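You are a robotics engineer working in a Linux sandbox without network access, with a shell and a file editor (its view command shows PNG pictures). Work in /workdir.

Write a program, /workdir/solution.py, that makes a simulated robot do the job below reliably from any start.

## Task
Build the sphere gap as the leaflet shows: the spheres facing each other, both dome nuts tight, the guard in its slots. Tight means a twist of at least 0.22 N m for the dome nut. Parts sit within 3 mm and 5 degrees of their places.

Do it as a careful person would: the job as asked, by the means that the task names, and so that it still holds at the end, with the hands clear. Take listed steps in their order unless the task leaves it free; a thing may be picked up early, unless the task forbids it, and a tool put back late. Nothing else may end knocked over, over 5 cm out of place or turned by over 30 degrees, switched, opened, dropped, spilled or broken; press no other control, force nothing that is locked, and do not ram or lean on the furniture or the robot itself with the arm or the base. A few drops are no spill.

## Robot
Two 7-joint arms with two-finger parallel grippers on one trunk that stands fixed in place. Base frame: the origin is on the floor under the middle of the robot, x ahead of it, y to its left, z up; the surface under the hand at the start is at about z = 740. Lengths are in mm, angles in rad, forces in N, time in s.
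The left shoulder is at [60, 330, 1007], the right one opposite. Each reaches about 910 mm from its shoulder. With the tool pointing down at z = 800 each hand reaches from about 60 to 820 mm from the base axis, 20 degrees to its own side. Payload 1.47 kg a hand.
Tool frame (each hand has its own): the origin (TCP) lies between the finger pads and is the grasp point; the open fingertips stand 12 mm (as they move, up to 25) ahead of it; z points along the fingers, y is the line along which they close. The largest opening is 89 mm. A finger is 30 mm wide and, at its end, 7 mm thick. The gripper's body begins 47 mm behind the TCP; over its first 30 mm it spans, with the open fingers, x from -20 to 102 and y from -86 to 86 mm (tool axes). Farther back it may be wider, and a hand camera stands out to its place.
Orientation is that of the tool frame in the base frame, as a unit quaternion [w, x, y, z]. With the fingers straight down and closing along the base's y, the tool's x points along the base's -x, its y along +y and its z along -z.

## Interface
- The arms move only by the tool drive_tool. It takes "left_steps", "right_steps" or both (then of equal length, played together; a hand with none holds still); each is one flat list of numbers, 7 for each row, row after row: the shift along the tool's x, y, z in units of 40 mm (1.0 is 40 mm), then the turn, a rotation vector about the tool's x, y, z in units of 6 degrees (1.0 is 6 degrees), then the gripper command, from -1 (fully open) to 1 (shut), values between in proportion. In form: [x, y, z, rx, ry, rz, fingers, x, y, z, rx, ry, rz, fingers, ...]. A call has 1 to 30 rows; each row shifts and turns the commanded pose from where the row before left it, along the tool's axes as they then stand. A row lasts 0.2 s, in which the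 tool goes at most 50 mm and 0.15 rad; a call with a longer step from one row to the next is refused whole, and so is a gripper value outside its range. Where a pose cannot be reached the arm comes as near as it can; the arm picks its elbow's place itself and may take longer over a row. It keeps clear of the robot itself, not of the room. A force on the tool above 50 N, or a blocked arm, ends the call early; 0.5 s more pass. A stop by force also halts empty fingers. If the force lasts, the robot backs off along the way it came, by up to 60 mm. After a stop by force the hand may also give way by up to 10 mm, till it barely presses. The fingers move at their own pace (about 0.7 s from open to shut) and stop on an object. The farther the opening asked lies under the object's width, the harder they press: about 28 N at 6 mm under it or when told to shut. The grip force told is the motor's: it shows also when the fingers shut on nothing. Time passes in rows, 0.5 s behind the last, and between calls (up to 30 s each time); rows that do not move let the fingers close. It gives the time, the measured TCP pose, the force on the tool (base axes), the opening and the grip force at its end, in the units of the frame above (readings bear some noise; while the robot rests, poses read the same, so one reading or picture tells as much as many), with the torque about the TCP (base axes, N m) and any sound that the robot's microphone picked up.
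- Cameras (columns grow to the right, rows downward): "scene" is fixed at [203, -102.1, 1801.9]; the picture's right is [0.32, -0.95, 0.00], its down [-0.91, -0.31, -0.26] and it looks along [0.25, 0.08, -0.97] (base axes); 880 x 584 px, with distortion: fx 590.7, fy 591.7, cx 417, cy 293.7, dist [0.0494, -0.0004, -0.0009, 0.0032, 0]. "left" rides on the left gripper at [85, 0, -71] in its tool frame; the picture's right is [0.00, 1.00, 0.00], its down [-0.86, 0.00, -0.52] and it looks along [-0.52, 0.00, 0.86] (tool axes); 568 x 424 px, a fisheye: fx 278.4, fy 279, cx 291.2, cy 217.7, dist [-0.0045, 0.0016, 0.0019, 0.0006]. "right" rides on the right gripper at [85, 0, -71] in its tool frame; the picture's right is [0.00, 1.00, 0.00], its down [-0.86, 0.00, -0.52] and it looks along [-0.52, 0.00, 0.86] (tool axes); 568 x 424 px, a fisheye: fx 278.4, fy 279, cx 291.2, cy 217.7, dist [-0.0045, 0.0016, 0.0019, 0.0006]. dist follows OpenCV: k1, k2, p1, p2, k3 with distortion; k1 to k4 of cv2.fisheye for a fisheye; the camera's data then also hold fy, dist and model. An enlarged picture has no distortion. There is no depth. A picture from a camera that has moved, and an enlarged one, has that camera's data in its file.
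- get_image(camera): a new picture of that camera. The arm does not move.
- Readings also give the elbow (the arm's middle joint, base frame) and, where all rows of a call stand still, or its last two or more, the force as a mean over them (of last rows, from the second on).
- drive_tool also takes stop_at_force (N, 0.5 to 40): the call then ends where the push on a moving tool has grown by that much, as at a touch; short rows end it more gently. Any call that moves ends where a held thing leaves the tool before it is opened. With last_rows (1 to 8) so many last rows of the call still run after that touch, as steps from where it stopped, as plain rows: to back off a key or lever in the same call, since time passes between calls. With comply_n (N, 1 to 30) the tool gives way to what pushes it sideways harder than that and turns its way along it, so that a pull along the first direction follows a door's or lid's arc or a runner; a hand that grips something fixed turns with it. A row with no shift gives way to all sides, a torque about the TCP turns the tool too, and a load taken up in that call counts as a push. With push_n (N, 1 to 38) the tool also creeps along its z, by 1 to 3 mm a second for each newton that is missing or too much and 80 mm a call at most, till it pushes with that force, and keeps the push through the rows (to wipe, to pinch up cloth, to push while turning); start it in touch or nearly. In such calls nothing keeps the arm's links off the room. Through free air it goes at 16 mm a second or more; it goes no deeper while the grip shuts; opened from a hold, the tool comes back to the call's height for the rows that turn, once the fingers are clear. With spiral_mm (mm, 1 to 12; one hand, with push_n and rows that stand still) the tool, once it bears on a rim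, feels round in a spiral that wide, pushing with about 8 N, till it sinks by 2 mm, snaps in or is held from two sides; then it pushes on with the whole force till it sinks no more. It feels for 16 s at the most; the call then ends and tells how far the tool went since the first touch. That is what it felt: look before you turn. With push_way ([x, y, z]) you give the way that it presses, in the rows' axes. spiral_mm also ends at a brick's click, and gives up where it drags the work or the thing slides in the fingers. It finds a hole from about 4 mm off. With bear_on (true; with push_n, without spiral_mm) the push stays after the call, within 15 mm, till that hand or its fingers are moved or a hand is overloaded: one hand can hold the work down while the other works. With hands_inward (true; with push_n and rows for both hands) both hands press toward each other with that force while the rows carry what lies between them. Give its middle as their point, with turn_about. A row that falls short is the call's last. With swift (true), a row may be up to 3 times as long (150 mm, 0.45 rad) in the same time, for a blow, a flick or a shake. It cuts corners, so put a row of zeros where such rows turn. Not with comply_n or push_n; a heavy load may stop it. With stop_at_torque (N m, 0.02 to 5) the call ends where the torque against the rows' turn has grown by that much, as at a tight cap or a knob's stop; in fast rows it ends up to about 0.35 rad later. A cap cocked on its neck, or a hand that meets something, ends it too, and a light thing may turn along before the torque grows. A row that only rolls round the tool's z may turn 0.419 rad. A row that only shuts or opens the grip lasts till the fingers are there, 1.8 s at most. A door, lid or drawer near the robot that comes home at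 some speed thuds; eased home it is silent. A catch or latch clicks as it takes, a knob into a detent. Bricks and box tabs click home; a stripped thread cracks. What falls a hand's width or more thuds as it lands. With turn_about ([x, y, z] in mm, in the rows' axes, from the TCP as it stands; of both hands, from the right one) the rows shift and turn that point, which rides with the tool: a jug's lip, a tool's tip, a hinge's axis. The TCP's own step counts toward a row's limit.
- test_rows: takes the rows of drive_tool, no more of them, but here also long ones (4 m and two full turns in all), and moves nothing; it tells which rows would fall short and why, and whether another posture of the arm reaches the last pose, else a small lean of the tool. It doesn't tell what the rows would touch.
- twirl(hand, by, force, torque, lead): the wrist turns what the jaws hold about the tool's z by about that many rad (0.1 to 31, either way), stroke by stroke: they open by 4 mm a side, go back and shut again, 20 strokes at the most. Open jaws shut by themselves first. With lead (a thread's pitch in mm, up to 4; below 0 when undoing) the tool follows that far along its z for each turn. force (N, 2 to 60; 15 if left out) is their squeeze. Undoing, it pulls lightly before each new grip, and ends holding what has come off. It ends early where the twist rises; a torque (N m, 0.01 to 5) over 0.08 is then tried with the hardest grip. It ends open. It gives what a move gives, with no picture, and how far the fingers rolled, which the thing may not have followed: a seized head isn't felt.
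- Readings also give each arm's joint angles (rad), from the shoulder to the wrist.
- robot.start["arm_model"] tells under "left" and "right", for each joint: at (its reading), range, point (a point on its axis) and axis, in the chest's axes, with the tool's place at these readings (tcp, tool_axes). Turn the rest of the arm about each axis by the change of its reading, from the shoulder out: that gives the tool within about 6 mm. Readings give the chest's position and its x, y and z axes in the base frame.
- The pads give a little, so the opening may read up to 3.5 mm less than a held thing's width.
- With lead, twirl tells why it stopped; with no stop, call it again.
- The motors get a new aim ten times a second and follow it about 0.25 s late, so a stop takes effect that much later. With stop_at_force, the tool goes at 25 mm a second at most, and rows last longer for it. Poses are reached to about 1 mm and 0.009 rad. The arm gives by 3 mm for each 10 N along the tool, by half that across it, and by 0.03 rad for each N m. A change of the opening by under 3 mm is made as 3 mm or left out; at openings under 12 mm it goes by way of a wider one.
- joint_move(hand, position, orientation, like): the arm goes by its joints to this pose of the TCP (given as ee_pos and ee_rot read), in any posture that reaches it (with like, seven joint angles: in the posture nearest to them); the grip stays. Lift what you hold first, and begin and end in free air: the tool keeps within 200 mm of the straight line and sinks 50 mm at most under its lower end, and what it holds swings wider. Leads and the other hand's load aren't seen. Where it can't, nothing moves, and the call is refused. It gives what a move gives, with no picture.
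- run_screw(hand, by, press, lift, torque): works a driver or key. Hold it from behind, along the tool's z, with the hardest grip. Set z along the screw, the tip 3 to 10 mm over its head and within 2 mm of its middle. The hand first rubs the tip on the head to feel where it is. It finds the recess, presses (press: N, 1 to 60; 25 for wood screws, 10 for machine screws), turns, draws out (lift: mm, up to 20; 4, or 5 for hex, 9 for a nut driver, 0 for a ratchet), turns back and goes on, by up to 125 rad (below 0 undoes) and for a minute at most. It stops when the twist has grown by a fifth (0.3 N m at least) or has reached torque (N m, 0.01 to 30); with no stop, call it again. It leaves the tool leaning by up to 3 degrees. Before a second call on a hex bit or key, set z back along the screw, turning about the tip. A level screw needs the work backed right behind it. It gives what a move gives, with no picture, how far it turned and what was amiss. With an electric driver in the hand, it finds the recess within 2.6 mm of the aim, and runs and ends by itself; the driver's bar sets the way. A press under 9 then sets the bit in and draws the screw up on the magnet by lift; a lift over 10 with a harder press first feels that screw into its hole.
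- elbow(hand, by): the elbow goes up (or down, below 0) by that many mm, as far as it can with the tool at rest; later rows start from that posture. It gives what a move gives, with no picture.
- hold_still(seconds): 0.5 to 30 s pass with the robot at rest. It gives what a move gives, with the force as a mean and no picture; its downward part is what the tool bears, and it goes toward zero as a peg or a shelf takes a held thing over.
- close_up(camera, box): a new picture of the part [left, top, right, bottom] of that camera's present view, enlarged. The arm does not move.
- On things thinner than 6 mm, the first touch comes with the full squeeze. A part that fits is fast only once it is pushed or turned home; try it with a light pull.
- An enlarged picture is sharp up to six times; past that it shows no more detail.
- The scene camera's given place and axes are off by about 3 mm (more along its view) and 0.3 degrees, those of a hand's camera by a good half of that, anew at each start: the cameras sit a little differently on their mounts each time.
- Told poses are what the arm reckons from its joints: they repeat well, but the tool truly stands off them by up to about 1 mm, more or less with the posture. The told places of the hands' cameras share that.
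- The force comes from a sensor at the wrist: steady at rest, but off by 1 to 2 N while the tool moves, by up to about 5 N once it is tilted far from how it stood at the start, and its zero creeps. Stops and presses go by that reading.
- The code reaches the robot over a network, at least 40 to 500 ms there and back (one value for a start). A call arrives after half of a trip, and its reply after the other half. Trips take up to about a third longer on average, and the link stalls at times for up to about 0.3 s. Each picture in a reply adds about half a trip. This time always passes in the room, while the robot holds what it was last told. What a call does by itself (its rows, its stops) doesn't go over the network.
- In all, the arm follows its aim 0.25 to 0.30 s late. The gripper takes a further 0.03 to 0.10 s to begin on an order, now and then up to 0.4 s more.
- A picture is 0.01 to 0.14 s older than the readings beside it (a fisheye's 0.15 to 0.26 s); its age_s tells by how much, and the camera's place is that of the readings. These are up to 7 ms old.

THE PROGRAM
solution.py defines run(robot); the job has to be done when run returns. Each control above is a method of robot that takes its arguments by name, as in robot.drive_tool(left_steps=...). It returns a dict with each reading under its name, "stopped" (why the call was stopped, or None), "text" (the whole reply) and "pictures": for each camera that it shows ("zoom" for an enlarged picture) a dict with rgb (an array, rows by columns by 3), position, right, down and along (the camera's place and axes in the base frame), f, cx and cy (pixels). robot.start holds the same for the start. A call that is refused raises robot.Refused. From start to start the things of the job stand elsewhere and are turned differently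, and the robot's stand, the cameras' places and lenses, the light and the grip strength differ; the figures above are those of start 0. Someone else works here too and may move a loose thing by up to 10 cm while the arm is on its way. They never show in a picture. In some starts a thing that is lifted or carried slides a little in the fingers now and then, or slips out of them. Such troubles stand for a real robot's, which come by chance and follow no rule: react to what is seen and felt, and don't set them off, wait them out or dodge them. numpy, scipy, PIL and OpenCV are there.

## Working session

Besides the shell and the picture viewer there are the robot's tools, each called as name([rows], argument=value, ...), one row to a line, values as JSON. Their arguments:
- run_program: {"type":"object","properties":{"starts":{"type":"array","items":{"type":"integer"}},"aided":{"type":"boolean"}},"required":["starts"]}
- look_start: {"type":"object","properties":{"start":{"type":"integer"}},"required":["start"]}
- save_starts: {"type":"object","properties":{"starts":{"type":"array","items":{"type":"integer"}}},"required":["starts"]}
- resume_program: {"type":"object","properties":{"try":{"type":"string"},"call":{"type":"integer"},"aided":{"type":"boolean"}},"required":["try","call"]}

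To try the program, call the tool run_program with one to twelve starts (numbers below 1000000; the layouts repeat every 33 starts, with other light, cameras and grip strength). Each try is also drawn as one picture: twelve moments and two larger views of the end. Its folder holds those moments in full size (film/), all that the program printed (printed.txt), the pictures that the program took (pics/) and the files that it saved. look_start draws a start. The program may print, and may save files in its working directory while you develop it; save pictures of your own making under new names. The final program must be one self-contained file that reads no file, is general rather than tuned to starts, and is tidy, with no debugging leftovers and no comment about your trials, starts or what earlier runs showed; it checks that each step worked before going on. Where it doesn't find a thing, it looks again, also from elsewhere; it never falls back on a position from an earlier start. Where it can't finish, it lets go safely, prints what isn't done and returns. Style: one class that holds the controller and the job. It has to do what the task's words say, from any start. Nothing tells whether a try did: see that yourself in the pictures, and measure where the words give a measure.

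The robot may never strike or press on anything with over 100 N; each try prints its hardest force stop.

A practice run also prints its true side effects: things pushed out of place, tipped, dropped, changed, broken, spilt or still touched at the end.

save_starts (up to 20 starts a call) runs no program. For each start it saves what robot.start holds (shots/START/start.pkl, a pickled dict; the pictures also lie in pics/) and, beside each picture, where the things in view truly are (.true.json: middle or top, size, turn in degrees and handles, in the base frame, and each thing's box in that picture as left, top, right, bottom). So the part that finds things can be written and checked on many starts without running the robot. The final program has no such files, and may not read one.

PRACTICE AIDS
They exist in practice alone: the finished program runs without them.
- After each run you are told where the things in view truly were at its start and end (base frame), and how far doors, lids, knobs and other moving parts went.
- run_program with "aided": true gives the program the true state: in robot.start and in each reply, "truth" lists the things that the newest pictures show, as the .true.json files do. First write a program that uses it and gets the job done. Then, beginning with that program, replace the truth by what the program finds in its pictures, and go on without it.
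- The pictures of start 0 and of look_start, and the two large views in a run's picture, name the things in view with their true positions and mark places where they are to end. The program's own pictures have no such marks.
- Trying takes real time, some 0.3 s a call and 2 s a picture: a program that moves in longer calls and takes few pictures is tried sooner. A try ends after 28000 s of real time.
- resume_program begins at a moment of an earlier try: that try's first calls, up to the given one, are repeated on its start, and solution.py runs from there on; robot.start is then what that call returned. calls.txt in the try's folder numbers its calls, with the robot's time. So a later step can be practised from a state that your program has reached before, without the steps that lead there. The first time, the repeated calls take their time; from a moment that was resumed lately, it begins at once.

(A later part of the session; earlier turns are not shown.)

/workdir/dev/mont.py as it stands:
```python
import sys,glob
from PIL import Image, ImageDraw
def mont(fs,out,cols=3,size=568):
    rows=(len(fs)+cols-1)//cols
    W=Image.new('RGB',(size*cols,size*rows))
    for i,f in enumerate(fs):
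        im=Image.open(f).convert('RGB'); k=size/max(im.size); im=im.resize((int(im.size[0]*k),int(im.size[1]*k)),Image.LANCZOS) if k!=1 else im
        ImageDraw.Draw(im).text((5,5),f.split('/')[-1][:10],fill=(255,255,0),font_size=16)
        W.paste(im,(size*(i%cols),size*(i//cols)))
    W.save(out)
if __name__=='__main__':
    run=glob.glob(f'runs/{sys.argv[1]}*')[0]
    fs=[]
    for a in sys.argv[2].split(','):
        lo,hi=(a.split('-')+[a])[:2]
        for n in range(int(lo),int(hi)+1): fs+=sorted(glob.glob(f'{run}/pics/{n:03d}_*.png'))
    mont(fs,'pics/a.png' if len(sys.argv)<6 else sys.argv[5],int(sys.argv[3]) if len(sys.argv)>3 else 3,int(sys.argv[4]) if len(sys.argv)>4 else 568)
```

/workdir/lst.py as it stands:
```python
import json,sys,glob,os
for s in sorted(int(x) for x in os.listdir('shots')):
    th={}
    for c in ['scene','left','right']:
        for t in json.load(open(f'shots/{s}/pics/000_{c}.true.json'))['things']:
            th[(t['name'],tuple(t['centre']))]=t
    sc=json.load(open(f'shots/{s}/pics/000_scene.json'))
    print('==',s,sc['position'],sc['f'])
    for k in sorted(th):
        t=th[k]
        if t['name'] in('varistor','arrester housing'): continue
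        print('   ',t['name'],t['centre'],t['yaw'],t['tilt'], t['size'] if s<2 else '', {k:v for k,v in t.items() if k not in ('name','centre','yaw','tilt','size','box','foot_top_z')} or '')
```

View /workdir/pics/a.png

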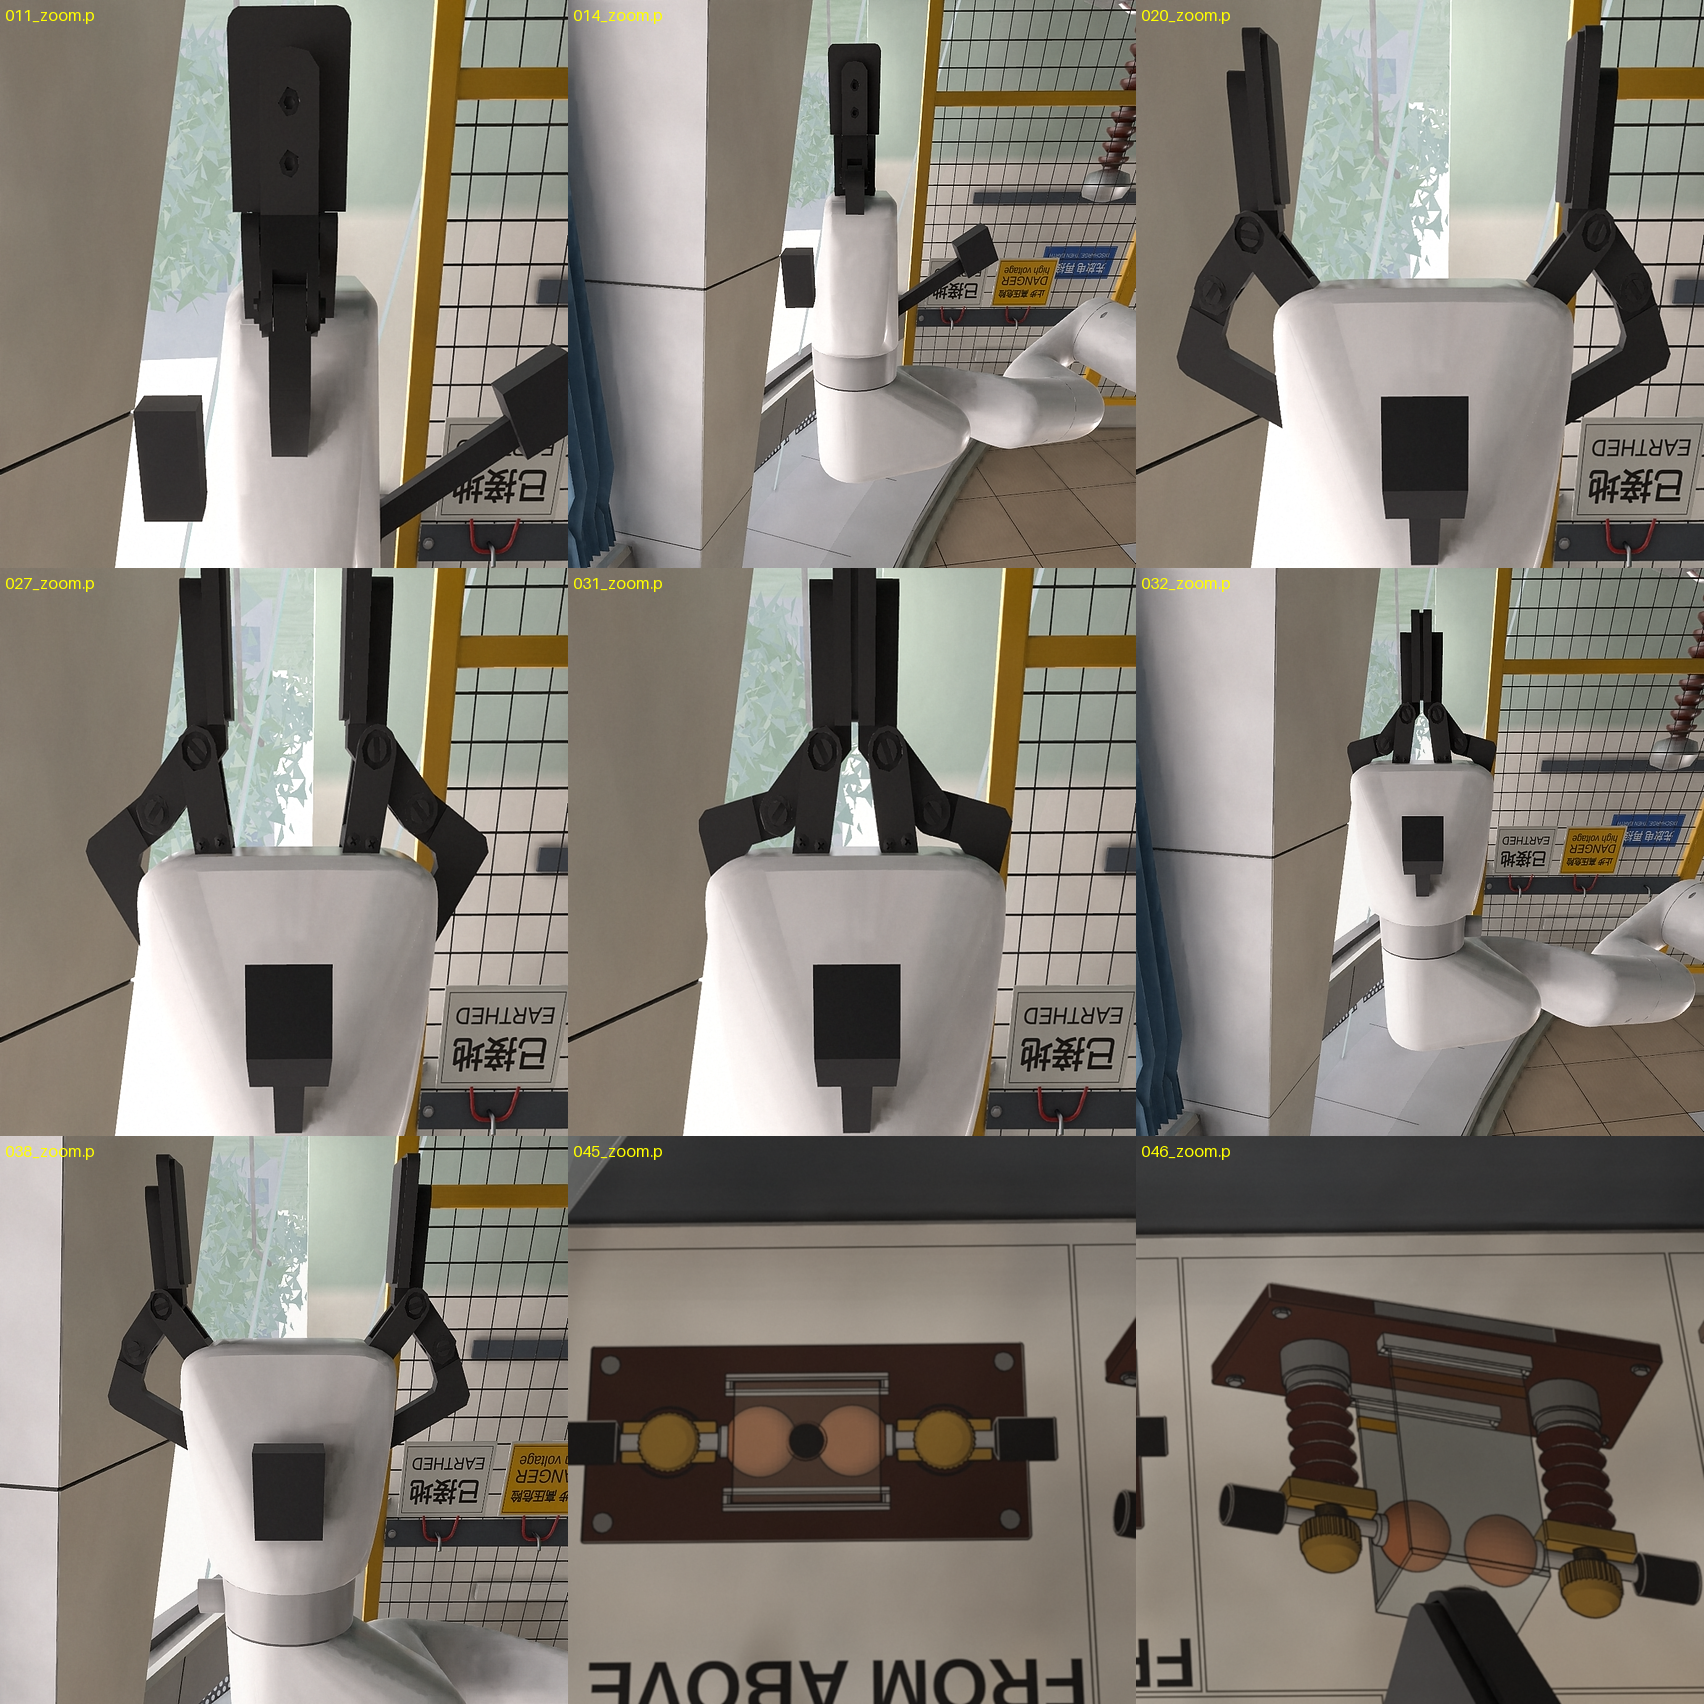

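```bash
cd /workdir; cat > dev/meas.py <<'E'
import numpy as np, cv2, json, glob
def load(run,n,kind='zoom'):
    d=glob.glob(f'/workdir/runs/{run}*')[0]
    c=json.load(open(f'{d}/pics/{n:03d}_{kind}.json')); c['rgb']=cv2.imread(f'{d}/pics/{n:03d}_{kind}.png')[:,:,::-1].copy()
    for k in ('position','right','down','along'): c[k]=np.array(c[k])
    return c
def proj(c,P):
    d=P-c['position']; z=d@c['along']
    return np.stack([c['f']*(d@c['right'])/z+c['cx'],c['f']*(d@c['down'])/z+c['cy']],-1)
def ray(c,u,v):
    d=c['along']+c['right']*(u-c['cx'])/c['f']+c['down']*(v-c['cy'])/c['f']; return d/np.linalg.norm(d)
def tri(obs):
    A=0;b=0
    for c,u,v in obs:
        d=ray(c,u,v); M=np.eye(3)-np.outer(d,d); A=A+M; b=b+M@c['position']
    P=np.linalg.solve(A,b); return P
def ortho(c,O,U,V,ur,vr,s=4,grid=10,gamma=1):
    u=np.arange(ur[0],ur[1],1/s); v=np.arange(vr[0],vr[1],1/s)
    P=np.array(O,float)+u[None,:,None]*np.array(U,float)+v[:,None,None]*np.array(V,float)
    p=proj(c,P).astype(np.float32)
    im=cv2.remap(c['rgb'],p[...,0],p[...,1],cv2.INTER_LINEAR)
    im=(255*(im/255.)**gamma).astype(np.uint8)
    if grid:
        ov=im.copy()
        for a in range(int(np.ceil(ur[0]/grid))*grid,ur[1],grid):
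            x=int((a-ur[0])*s); cv2.line(ov,(x,0),(x,im.shape[0]),(0,255,255),1)
        for a in range(int(np.ceil(vr[0]/grid))*grid,vr[1],grid):
            y=int((a-vr[0])*s); cv2.line(ov,(0,y),(im.shape[1],y),(0,255,255),1)
        im=cv2.addWeighted(im,0.7,ov,0.3,0)
        for a in range(int(np.ceil(ur[0]/grid))*grid,ur[1],grid):
            cv2.putText(im,str(a),(int((a-ur[0])*s)-10,12),0,0.35,(255,255,0),1)
        for a in range(int(np.ceil(vr[0]/grid))*grid,vr[1],grid):
            cv2.putText(im,str(a),(0,int((a-vr[0])*s)+4),0,0.35,(255,255,0),1)
    return im
def save(ims,f='/workdir/pics/a.png',axis=1):
    H=max(i.shape[1-axis] for i in ims)
    ims=[np.pad(i,((0,H-i.shape[0]),(0,0),(0,0))) if axis==1 else np.pad(i,((0,0),(0,H-i.shape[1]),(0,0))) for i in ims]
    cv2.imwrite(f,np.concatenate(ims,axis)[:,:,::-1])
E
cd dev; python3 -c "
from meas import *
O=[380,200,1060]
a=ortho(load('006',14),O,[-1,0,0],[0,0,-1],(-70,120),(-300,35),3,10,0.6)
b=ortho(load('006',20),O,[1,0,0],[0,0,-1],(-100,100),(-130,35),3,10,0.6)
c=ortho(load('006',27),O,[1,0,0],[0,0,-1],(-100,100),(-130,35),3,10,0.6)
d=ortho(load('006',32),O,[1,0,0],[0,0,-1],(-80,80),(-300,35),3,10,0.6)
save([a,np.concatenate([b,c]),d])
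"
```

```text
(no output)
```

View /workdir/pics/a.png

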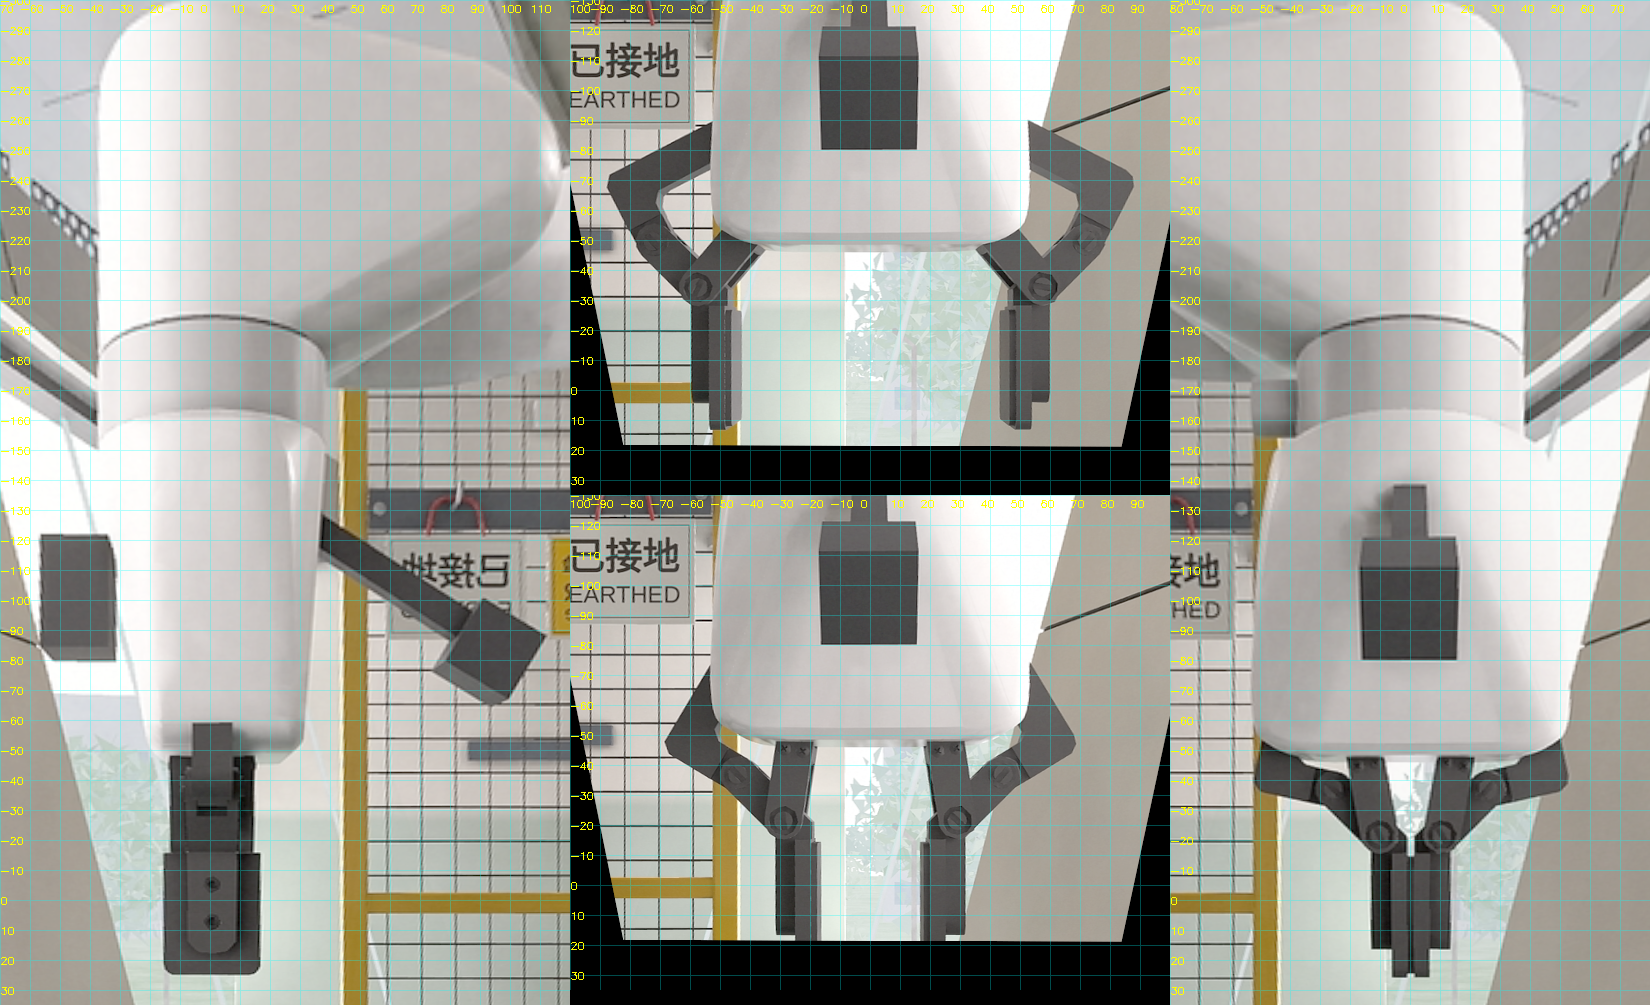

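```bash
cd /workdir/dev; python3 -c "
from meas import *
# heights by plane sweep on patches between two views
a=load('005',3); b=load('005',12); c=load('005',33)
def sweep(views,P,half,zs):
    out=[]
    for z in zs:
        ims=[ortho(v,[P[0],P[1],z],[0,1,0],[1,0,0],(-half[1],half[1]),(-half[0],half[0]),2,0).astype(float).mean(2) for v in views]
        ims=[(i-i.mean())/i.std() for i in ims]
        out.append((ims[0]*ims[1]).mean())
    return zs[int(np.argmax(out))],max(out)
zs=np.arange(740,790,0.25)
ims=[ortho(v,[530,-15,754],[0,1,0],[1,0,0],(-150,150),(-70,70),3,10) for v in (a,b)]
save(ims,axis=0)
for n,P,h in (('slot1',[497,-5],(9,48)),('slot2',[563,-5],(9,48)),('sockR',[530,-85],(22,22)),('sockL',[530,73],(22,22)),('bolt',[485,-117],(8,8))):
    print(n,sweep((a,b),P,h,zs),sweep((a,c),P,h,zs))
"
```

```text
slot1 (np.float64(762.5), np.float64(0.7649271404654222)) (np.float64(762.75), np.float64(0.9309027912484817))
slot2 (np.float64(762.0), np.float64(0.9274032129379585)) (np.float64(763.0), np.float64(0.858364452619507))
sockR (np.float64(772.0), np.float64(0.9284326899808044)) (np.float64(773.5), np.float64(0.8911747610657992))
sockL (np.float64(772.5), np.float64(0.938823694928122)) (np.float64(773.0), np.float64(0.9041454697822502))
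bolt (np.float64(754.25), np.float64(0.8855266926866519)) (np.float64(755.0), np.float64(0.848269211504762))
```

View /workdir/pics/a.png

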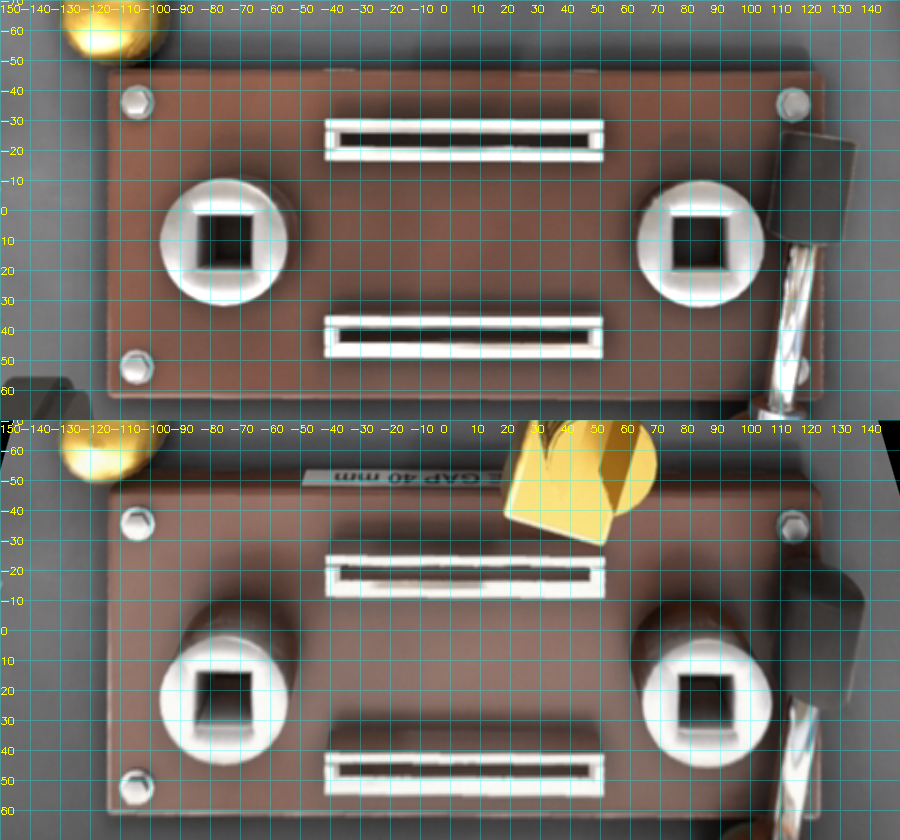

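```bash
cd /workdir/dev; python3 -c "
from meas import *
def side(c,O,ax,ur,vr,s,g=0.7):
    O=np.array(O,float); ax=np.array(ax,float); v=c['position']-O; w=np.cross(v,ax); w/=np.linalg.norm(w)
    print('angle to axis',np.degrees(np.arccos(v@ax/np.linalg.norm(v))))
    return ortho(c,O,ax,w,ur,vr,s,5 if s>6 else 10,g)
a=np.radians(28)
i1=side(load('005',26),[708,260,759],[np.cos(a),np.sin(a),0],(-75,75),(-32,32),8,0.6)
a=np.radians(-100);t=np.radians(4)
i2=side(load('005',19),[395,152,757],[np.cos(a)*np.cos(t),np.sin(a)*np.cos(t),np.sin(t)],(-75,75),(-25,25),8,0.6)
i3=side(load('004',8),[395,152,757],[np.cos(a)*np.cos(t),np.sin(a)*np.cos(t),np.sin(t)],(-75,75),(-25,25),8,0.6)
save([i1,i3],axis=0)
"
```

```text
angle to axis 105.89536331014892
angle to axis 53.15295869905682
angle to axis 82.37487144139516
```

View /workdir/pics/a.png

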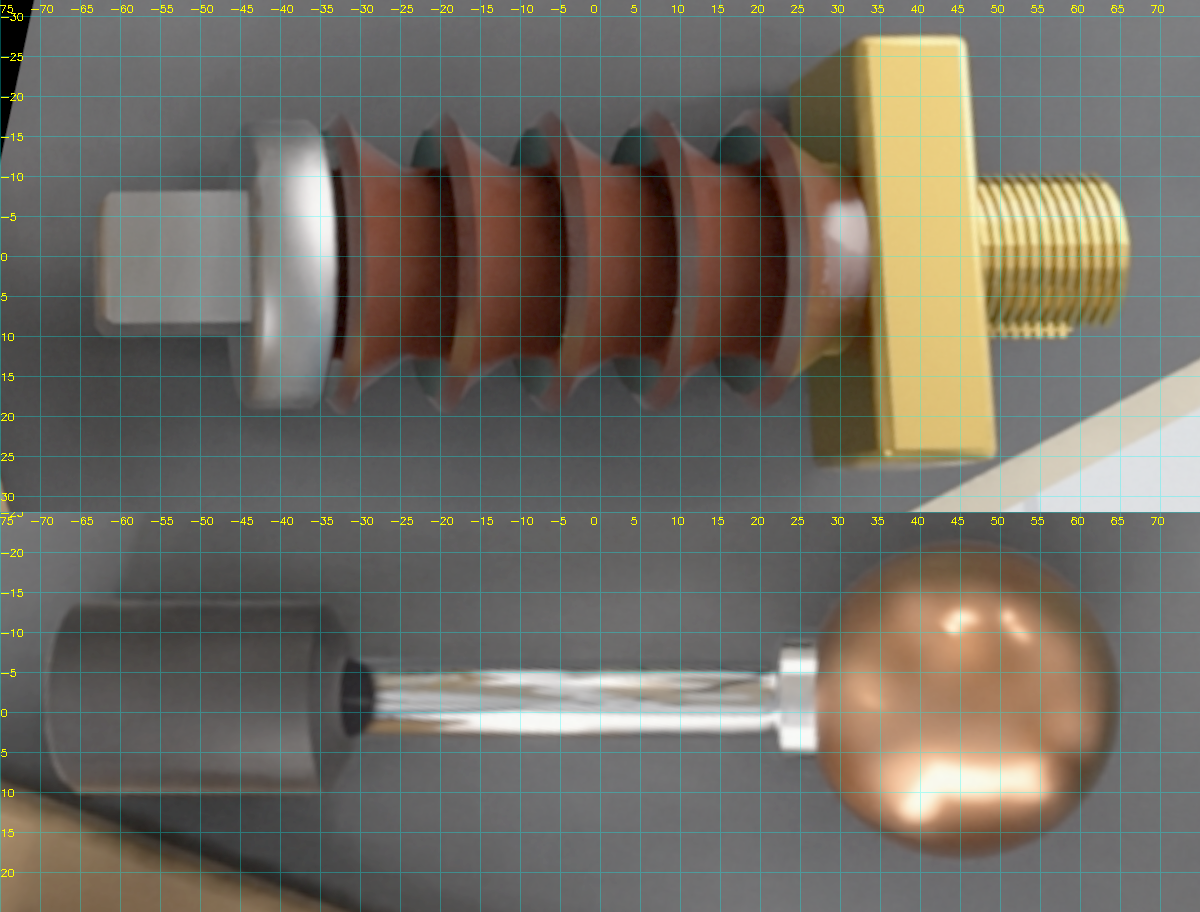

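```bash
cd /workdir
cat > dev/a_geom.py <<'E'
"""Builds the sphere gap: two posts, two electrodes, two dome nuts and the guard."""
from types import SimpleNamespace as Record

import cv2
import numpy as np
from scipy import ndimage
from scipy.spatial.transform import Rotation

TABLE = 740.0
HANDS = {"left": 1, "right": -1}
FULL_OPENING = 89.0
UP = np.array([0.0, 0.0, 1.0])
DOWNWARD = np.diag([-1.0, 1.0, -1.0, 1.0])
CAMERA_PLACE = np.array([85.0, 0.0, -71.0])


# ---------------------------------------------------------------- poses

def pose(place=(0, 0, 0), turn=(0, 0, 0)):
    """A 4 x 4 pose from a place and a rotation vector."""
    result = np.eye(4)
    result[:3, :3] = cv2.Rodrigues(np.array(turn, float))[0]
    result[:3, 3] = place
    return result


def poses(places, turns):
    """Many poses at once."""
    places, turns = np.broadcast_arrays(np.array(places, float), np.array(turns, float))
    result = np.tile(np.eye(4), (len(places), 1, 1))
    result[:, :3, :3] = Rotation.from_rotvec(turns.copy()).as_matrix()
    result[:, :3, 3] = places
    return result


def spin(axis, degrees):
    return pose(turn=np.eye(3)["xyz".index(axis)] * np.radians(degrees))


def raised(frame, height):
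    return pose(UP * height) @ frame


def inverse(frame):
    return np.linalg.inv(frame)


def carry(frame, points):
    """Points of a frame (or of many frames) in its parent's axes."""
    return points @ np.swapaxes(frame[..., :3, :3], -1, -2) + frame[..., None, :3, 3]


def length(vectors):
    return np.linalg.norm(vectors, axis=-1)


def unit(vectors):
    return vectors / np.maximum(length(vectors), 1e-9)[..., None]


def turn_of(frame):
    return Rotation.from_matrix(frame[:3, :3]).as_rotvec()


def wrapped(angle):
    return (angle + np.pi) % (2 * np.pi) - np.pi


def lean_and_yaw(tool):
    """Splits a tool's orientation into a turn about the vertical and a lean after it."""
    axis = np.cross(-UP, tool[:3, 2])
    lean = unit(axis) * np.arctan2(length(axis), -tool[2, 2])
    level = pose(turn=-lean) @ tool @ DOWNWARD
    return lean, np.arctan2(level[1, 0], level[0, 0])


def between(start, end, shares, laps=0):
    """Tool poses on the straight way from start to end, with whole extra laps of yaw."""
    (lean0, yaw0), (lean1, yaw1) = lean_and_yaw(start), lean_and_yaw(end)
    shares = np.asarray(shares, float)[:, None]
    yaws = yaw0 + shares * (wrapped(yaw1 - yaw0) + 2 * np.pi * laps)
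    places = start[:3, 3] + shares * (end[:3, 3] - start[:3, 3])
    return poses(places, lean0 + shares * (lean1 - lean0)) @ poses((0, 0, 0), yaws * UP) @ DOWNWARD


# ---------------------------------------------------------------- the arm

def arm_state(arm, joints):
    """The tool's pose in the chest's axes and each joint's point and axis."""
    frame, points, axes = np.eye(4), [], []
    for point, axis, angle in zip(arm.points, arm.axes, joints - arm.zero):
        points.append(frame[:3, :3] @ point + frame[:3, 3])
        axes.append(frame[:3, :3] @ axis)
        step = pose(turn=axis * angle)
        step[:3, 3] = point - step[:3, :3] @ point
        frame = frame @ step
    return frame @ arm.tool, np.array(points), np.array(axes)


def follow(arm, joints, path):
    """The joint angles along a path of tool poses, and the least room left to a joint's end."""
    room = np.inf
    for target in inverse(arm.chest) @ path:
        for _ in range(8):
            tool, points, axes = arm_state(arm, joints)
            miss = np.r_[(target[:3, 3] - tool[:3, 3]) / 300, turn_of(target @ inverse(tool))]
            if length(miss) < 0.01:
                break
            gain = np.c_[np.cross(axes, tool[:3, 3] - points) / 300, axes].T
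            joints = joints + gain.T @ np.linalg.solve(gain @ gain.T + 0.003 * np.eye(6), miss)
        else:
            return joints, -np.inf
        room = min(room, (joints - arm.range[:, 0]).min(), (arm.range[:, 1] - joints).min())
    return joints, room
E
cat > dev/e3.py <<'E'
import pickle, time
class G:
    def __init__(self, robot):
        self.robot=robot; self.state=dict(robot.start); self.opening={h:89. for h in HANDS}; self.arms={}; self.views=[]
        chest=pose(self.state['chest position']); chest[:3,:3]=np.array(self.state['chest axes']).T
        for h in HANDS:
            m=robot.start['arm_model'][h]; tool=pose(m['tcp']); tool[:3,:3]=np.array(m['tool_axes']).T
            self.arms[h]=Record(points=np.array(m['point']),axes=unit(np.array(m['axis'])),zero=np.array(m['at']),range=np.array(m['range']),tool=tool,chest=chest)
    def call(self,name,**k):
        r=getattr(self.robot,name)(**k); self.state.update(r); return r
    def tool(self,h):
        w,x,y,z=self.state[h+'_ee_rot']; return pose(self.state[h+'_ee_pos'],Rotation.from_quat([x,y,z,w]).as_rotvec())
    def way(self,h,end):
        start=self.tool(h); best=None
        for laps in (0,1,-1):
            if abs(wrapped(lean_and_yaw(end)[1]-lean_and_yaw(start)[1])+2*np.pi*laps)>2*np.pi: continue
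            q,room=follow(self.arms[h],np.array(self.state[h+'_joint angles']),between(start,end,np.linspace(0,1,13)[1:],laps))
            if best is None or room>best[0]: best=(room,laps,q)
            if room>0.1: break
        return best
    def go(self,targets):
        plan={h:self.way(h,T) for h,T in targets.items()}
        n=1
        for h,T in targets.items():
            p=between(self.tool(h),T,np.linspace(0,1,41),plan[h][1]); d=inverse(p[:-1])@p[1:]
            n=max(n,int(np.ceil(40*max(length(d[:,:3,3]).max()/47,Rotation.from_matrix(d[:,:3,:3]).magnitude().max()/0.145))))
        rows={}
        for h,T in targets.items():
            p=between(self.tool(h),T,np.linspace(0,1,n+1),plan[h][1]); d=inverse(p[:-1])@p[1:]
            rows[h]=np.c_[d[:,:3,3]/40,Rotation.from_matrix(d[:,:3,:3]).as_rotvec(degrees=True)/6,np.full(n,1-2*self.opening[h]/89)]
        for i in range(0,n,30):
            r=self.call('drive_tool',**{h+'_steps':v[i:i+30].ravel().tolist() for h,v in rows.items()})
            if r['stopped']: print('STOP',r['stopped'])
        for h,T in targets.items():
            print(h,'t',self.state['t'],'room %.2f laps %d'%plan[h][:2],'pred',np.round(plan[h][2],2),'got',np.round(self.state[h+'_joint angles'],2),'err',np.round(self.tool(h)[:3,3]-T[:3,3],1),self.state[h+'_elbow'])
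    def shot(self,h,box=None,tag=''):
        r=self.call('close_up',camera=h,box=box) if box else self.call('get_image',camera=h)
        p=dict(r['pictures']['zoom' if box else h]); p['hand']=h; p['tool']=self.tool(h); p['opening']=self.state[h+'_gripper_width']; p['tag']=tag; p['truth']=r.get('truth')
        self.views.append(p)
    def zoom(self,h,P,rad,tag=''):
        d=carry(inverse(self.tool(h)),np.array([P],float))[0]-CAMERA_PLACE; a=np.radians(31.1)
        c=np.array([d[1],d@[-np.cos(a),0,-np.sin(a)],d@[-np.sin(a),0,np.cos(a)]]); rr=np.hypot(*c[:2])
        u=c[:2]/rr*np.arctan2(rr,c[2])*278.7+[291.2,217.7]; w=max(40,278.7*np.arctan(rad/length(d)))
        box=[int(max(0,u[0]-w)),int(max(0,u[1]-w)),int(min(568,u[0]+w)),int(min(424,u[1]+w))]
        if box[2]-box[0]>30 and box[3]-box[1]>30: self.shot(h,box,tag)
def run(robot):
    g=G(robot)
    tr=robot.start['truth']; tr=tr if isinstance(tr,list) else tr['things']
    # rough base place from the wide start pictures: red-brown blob near the middle
    best=None
    xs,ys=np.arange(300,700,4.),np.arange(-300,350,4.)
    P=np.stack(np.meshgrid(xs,ys,[754.],indexing='ij'),-1)[:,:,0]; acc=0
    for h in HANDS:
        c=robot.start['pictures'][h]; d=P-c['position']; x,y,z=d@c['right'],d@c['down'],d@c['along']; r=np.hypot(x,y); th=np.arctan2(r,z)
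        im=cv2.remap(c['rgb'],np.float32(c['cx']+c['f']*x/r*th),np.float32(c['cy']+c['f']*y/r*th),1).astype(float)+5
        acc=acc+((im[...,0]/im[...,1]>1.25)&(im[...,1]/im[...,2]<1.3))
    s=ndimage.uniform_filter(acc*1.,(27,60),mode='constant'); i,j=np.unravel_index(s.argmax(),s.shape); bx,by=xs[i],ys[j]; print('base',bx,by)
    for k,(dx,dy,yaw) in enumerate([(-110,170,15),(-60,190,100),(50,160,185),(-20,260,275)]):
        g.go({h:pose((bx+dx,by+s*dy,1075))@spin('z',s*yaw)@DOWNWARD for h,s in HANDS.items()})
        for h in HANDS: g.shot(h,tag='wide')
        if k in(0,2):
            for h in HANDS: g.zoom(h,[bx,by,760],135,'base')
    pickle.dump(g.views,open('views.pkl','wb'))
E
cat dev/a_geom.py dev/e3.py > solution.py
```

```text
(no output)
```

run_program(starts=[0,23], aided=true)

```text
start 0: the program ran to its end; ended at 16 s after 16 calls; force stops 0; side effects: none; picture: runs/007_start0/film.png
truly, at the start (base frame, mm): electrode post middle [708.0, 260.0, 759.0], turned -62.0 degrees; sphere electrode middle [395.0, 152.0, 757.0], turned -100.0 degrees; electrode post middle [419.0, 15.0, 802.0], turned -16.0 degrees; sphere electrode middle [571.0, 95.0, 764.0], turned -8.0 degrees; spark guard middle [527.0, -224.0, 824.0], turned -129.0 degrees; dome nut middle [466.0, -130.0, 752.0], turned -88.0 degrees; dome nut middle [367.0, -114.0, 752.0], turned 49.0 degrees; electrode holder middle [529.0, 216.0, 760.0], turned -78.0 degrees; varistor middle [440.0, -400.0, 751.0], turned -90.0 degrees; arrester housing middle [560.0, -420.0, 791.0], turned -90.0 degrees; varistor middle [440.0, -470.0, 751.0], turned -90.0 degrees; leaflet middle [767.0, -56.0, 873.0], turned -89.0 degrees; varistor middle [440.0, -540.0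, 751.0], turned -90.0 degrees; varistor middle [560.0, -520.0, 751.0], turned -90.0 degrees
truly, at the end (base frame, mm): electrode post middle [708.0, 260.0, 759.0], turned -62.0 degrees; sphere electrode middle [395.0, 152.0, 757.0], turned -100.0 degrees; electrode post middle [419.0, 15.0, 802.0], turned -16.0 degrees; sphere electrode middle [571.0, 95.0, 764.0], turned -8.0 degrees; spark guard middle [527.0, -224.0, 824.0], turned -129.0 degrees; dome nut middle [466.0, -130.0, 752.0], turned -88.0 degrees; dome nut middle [367.0, -114.0, 752.0], turned 49.0 degrees; electrode holder middle [529.0, 216.0, 760.0], turned -78.0 degrees; arrester housing middle [560.0, -420.0, 791.0], turned -90.0 degrees; varistor middle [440.0, -400.0, 751.0], turned -90.0 degrees; varistor middle [440.0, -470.0, 751.0], turned -90.0 degrees; varistor middle [560.0, -520.0, 751.0], turned -90.0 degrees; leaflet middle [767.0, -56.0, 873.0], turned -89.0 degrees; varistor middle [440.0, -540.0, 751.0], turned -90.0 degrees
base 536.0 -12.0
left t 1.1 room 0.44 laps 0 pred [ 0.71 -0.26 -0.23  1.99 -0.06  1.4  -2.39] got [ 0.71 -0.26 -0.23  2.   -0.06  1.4  -2.39] err [-0.2  0.4 -0.1] [47.0, 357.1, 1303.1]
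right t 1.1 room 0.66 laps 0 pred [ 1.39 -0.45 -0.8   2.01 -0.32  1.46 -2.2 ] got [ 1.39 -0.44 -0.8   2.01 -0.32  1.46 -2.2 ] err [ 0.1  0.1 -0.2] [80.1, -428.0, 1287.0]
left t 5.9 room 0.78 laps 0 pred [ 0.54 -0.13 -0.18  1.87 -0.02  1.4  -1.03] got [ 0.53 -0.12 -0.17  1.86 -0.02  1.4  -1.03] err [0.2 0.3 0.1] [77.9, 330.0, 1303.9]
right t 5.9 room 0.95 laps 0 pred [ 1.14 -0.21 -0.75  1.89 -0.15  1.41 -0.97] got [ 1.13 -0.2  -0.74  1.89 -0.13  1.41 -0.99] err [0.6 0.3 0.1] [82.8, -364.8, 1302.1]
left t 10.0 room 1.33 laps 0 pred [ 0.52  0.29 -0.23  1.37  0.06  1.49  0.38] got [ 0.5   0.29 -0.21  1.38  0.05  1.48  0.39] err [-0.5 -0.6 -0.5] [181.1, 276.0, 1274.0]
right t 10.0 room 1.30 laps 0 pred [ 0.97  0.36 -0.87  1.41  0.27  1.5   0.2 ] got [ 0.98  0.36 -0.87  1.41  0.27  1.5   0.2 ] err [-0.1 -0.6  0.1] [168.1, -241.9, 1270.0]
left t 14.8 room 1.20 laps 0 pred [ 0.53 -0.06 -0.34  1.79 -0.02  1.4   1.85] got [ 0.5  -0.05 -0.31  1.79 -0.01  1.41  1.85] err [0.2 0.4 0. ] [98.1, 328.1, 1302.0]
right t 14.8 room 1.17 laps 0 pred [ 1.26 -0.14 -1.05  1.8  -0.12  1.41  1.88] got [ 1.25 -0.13 -1.05  1.8  -0.12  1.41  1.88] err [ 0.2  0.4 -0.2] [99.1, -356.8, 1300.9]

start 23: the program ran to its end; ended at 21 s after 17 calls; force stops 0; side effects: none; picture: runs/007_start23/film.png
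truly, at the start (base frame, mm): electrode post middle [523.0, 306.0, 802.0], turned 43.0 degrees; sphere electrode middle [403.0, 104.0, 757.0], turned 85.0 degrees; electrode post middle [655.0, 243.0, 802.0], turned 108.0 degrees; sphere electrode middle [337.0, 207.0, 757.0], turned -105.0 degrees; spark guard middle [524.0, -257.0, 824.0], turned 167.0 degrees; dome nut middle [441.0, -319.0, 752.0], turned 174.0 degrees; dome nut middle [399.0, -244.0, 752.0], turned -130.0 degrees; varistor middle [440.0, -400.0, 751.0], turned -90.0 degrees; arrester housing middle [560.0, -420.0, 791.0], turned -90.0 degrees; varistor middle [440.0, -470.0, 751.0], turned -90.0 degrees; leaflet middle [763.0, -81.0, 873.0], turned -93.0 degrees; varistor middle [440.0, -540.0, 751.0], turned -90.0 degrees; varistor middle [560.0, -520.0, 751.0], turned -90.0 degrees
truly, at the end (base frame, mm): electrode post middle [523.0, 306.0, 802.0], turned 43.0 degrees; sphere electrode middle [403.0, 104.0, 757.0], turned 85.0 degrees; electrode post middle [655.0, 243.0, 802.0], turned 108.0 degrees; sphere electrode middle [337.0, 207.0, 757.0], turned -105.0 degrees; spark guard middle [524.0, -257.0, 824.0], turned 167.0 degrees; dome nut middle [441.0, -319.0, 752.0], turned 174.0 degrees; dome nut middle [399.0, -244.0, 752.0], turned -130.0 degrees; arrester housing middle [560.0, -420.0, 791.0], turned -90.0 degrees; electrode holder middle [481.0, 232.0, 760.0], turned -85.0 degrees; varistor middle [440.0, -400.0, 751.0], turned -90.0 degrees; varistor middle [440.0, -470.0, 751.0], turned -90.0 degrees; leaflet middle [763.0, -81.0, 873.0], turned -93.0 degrees; varistor middle [560.0, -520.0, 751.0], turned -90.0 degrees; varistor middle [440.0, -540.0, 751.0], turned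 -90.0 degrees
base 536.0 -12.0
left t 9.8 room 0.63 laps -1 pred [ 0.49 -0.26 -0.04  2.   -0.01  1.4  -2.42] got [ 0.52 -0.25 -0.06  1.99 -0.02  1.41 -2.42] err [-0.3  0.   2.3] [42.0, 344.0, 1304.0]
right t 9.8 room 0.65 laps 0 pred [ 1.38 -0.44 -0.8   2.01 -0.31  1.46 -2.21] got [ 1.36 -0.44 -0.78  2.01 -0.31  1.46 -2.21] err [-0.4 -0.9  2.1] [77.0, -427.9, 1286.8]
left t 13.6 room 0.75 laps 0 pred [ 0.36 -0.12 -0.01  1.87 -0.    1.4  -1.05] got [ 0.35 -0.12 -0.01  1.87  0.01  1.4  -1.05] err [-0.4  0.  -0.2] [76.0, 325.0, 1304.0]
right t 13.6 room 0.94 laps 0 pred [ 1.12 -0.21 -0.74  1.89 -0.14  1.41 -0.98] got [ 1.1  -0.2  -0.72  1.89 -0.13  1.41 -0.98] err [ 0.6 -0.4 -0.6] [81.9, -364.0, 1302.0]
left t 16.9 room 1.33 laps 0 pred [ 0.37  0.28 -0.05  1.37  0.01  1.48  0.41] got [ 0.36  0.28 -0.04  1.37  0.01  1.48  0.41] err [ 0.1  0.2 -0.7] [185.0, 285.0, 1273.2]
right t 16.9 room 1.30 laps 0 pred [ 0.96  0.35 -0.84  1.41  0.26  1.5   0.21] got [ 0.97  0.36 -0.87  1.4   0.27  1.51  0.2 ] err [ 0.3  0.1 -0.1] [170.0, -240.0, 1269.2]
left t 20.9 room 1.21 laps 0 pred [ 0.36 -0.05 -0.17  1.79 -0.01  1.4   1.84] got [ 0.34 -0.06 -0.16  1.79 -0.01  1.4   1.85] err [-0.1 -0.7  1.3] [95.9, 326.1, 1301.9]
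right t 20.9 room 1.17 laps 0 pred [ 1.27 -0.14 -1.06  1.8  -0.12  1.41  1.88] got [ 1.23 -0.14 -1.02  1.81 -0.12  1.4   1.88] err [-0.3  0.  -0.4] [97.1, -358.8, 1301.2]
```

```bash
cd /workdir; ls runs; ls runs/007*/
```

```text
002_start1
004_start0
005_start0
006_start0
007_start0
007_start23
runs/007_start0/:
calls.txt
film
film.png
pics
printed.txt
solution.py
views.pkl

runs/007_start23/:
calls.txt
film
film.png
pics
printed.txt
solution.py
views.pkl
```

```bash
cd /workdir; python3 -c "
import pickle,numpy as np
from PIL import Image
V=pickle.load(open('runs/007_start0/views.pkl','rb'))
W=Image.new('RGB',(568*3,424*4))
for i,v in enumerate(V): W.paste(Image.fromarray(v['rgb']).resize((568,424)) if v['rgb'].shape[0]==424 else Image.fromarray(v['rgb']).resize((424,424)),(568*(i%3),424*(i//3)))
W.resize((1500,1493)).save('pics/a.png'); print(V[0]['truth'][0] if isinstance(V[0]['truth'],list) else V[0]['truth'].keys())"
```

```text
{'name': 'electrode post', 'centre': [708.0, 260.0, 759.0], 'size': [52.0, 38.0, 124.0], 'yaw': -62.0, 'tilt': 90, 'foot_top_z': [735.0, 782.0]}
```

View /workdir/pics/a.png

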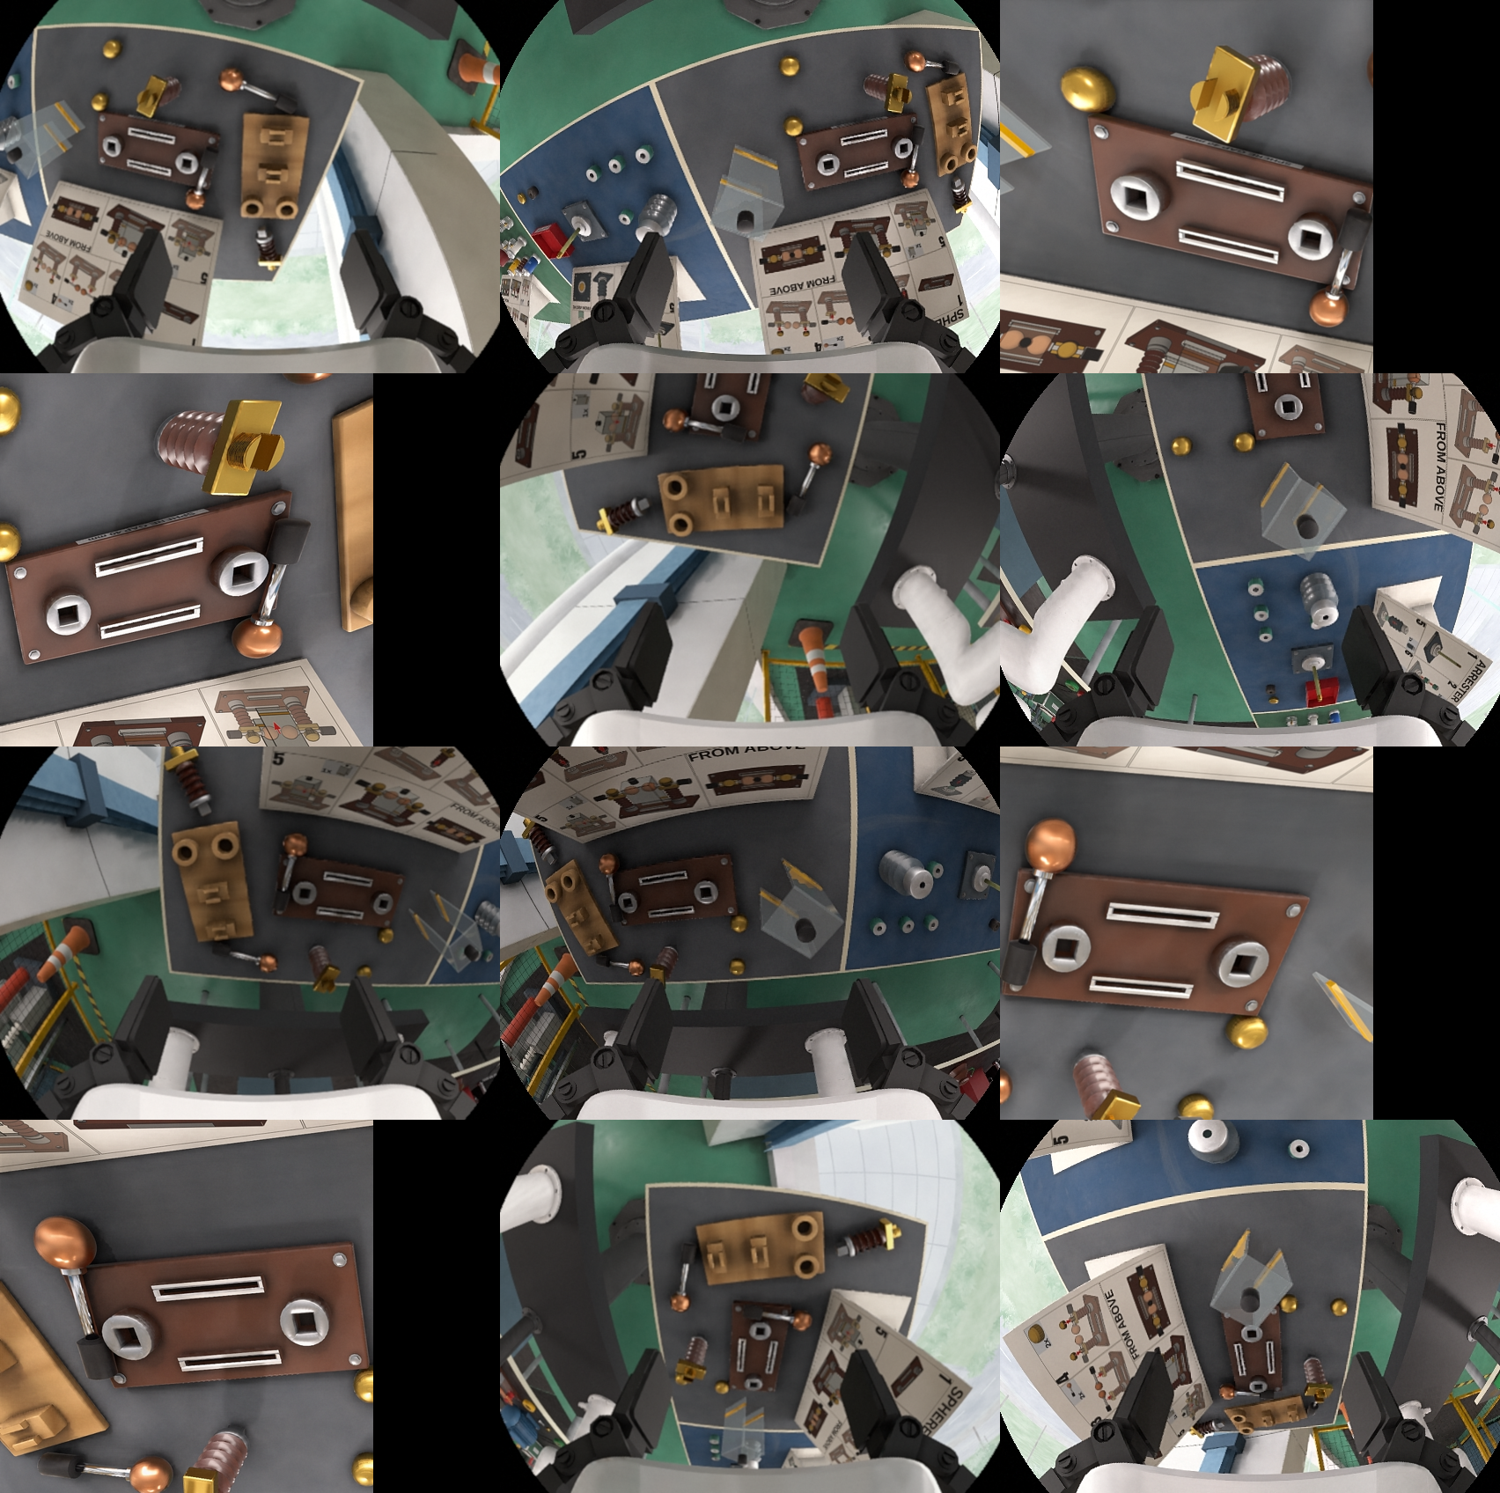

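```bash
cd /workdir; python3 - <<'E'
s=open('dev/e3.py').read()
s=s.replace("""        for h,T in targets.items():
            print(h,'t',self.state['t'],'room %.2f laps %d'%plan[h][:2],'pred',np.round(plan[h][2],2),'got',np.round(self.state[h+'_joint angles'],2),'err',np.round(self.tool(h)[:3,3]-T[:3,3],1),self.state[h+'_elbow'])
""","").replace("; print('base',bx,by)","")
s=s.replace("    pickle.dump(","""        if ZOOMS and k!=1:
            for t in {(t['name'],tuple(t['centre'])):t for v in g.views for t in v['truth']}.values():
                rad={'electrode post':75,'sphere electrode':80,'dome nut':40,'spark guard':105,'electrode holder':130}.get(t['name'])
                if rad: g.zoom('left' if t['centre'][1]>by else 'right',t['centre'],rad,t['name'])
    pickle.dump(""")
open('dev/e3.py','w').write(s)
E
(cat dev/a_geom.py dev/e3.py; echo "ZOOMS=True") > solution.py
```

```text
(no output)
```

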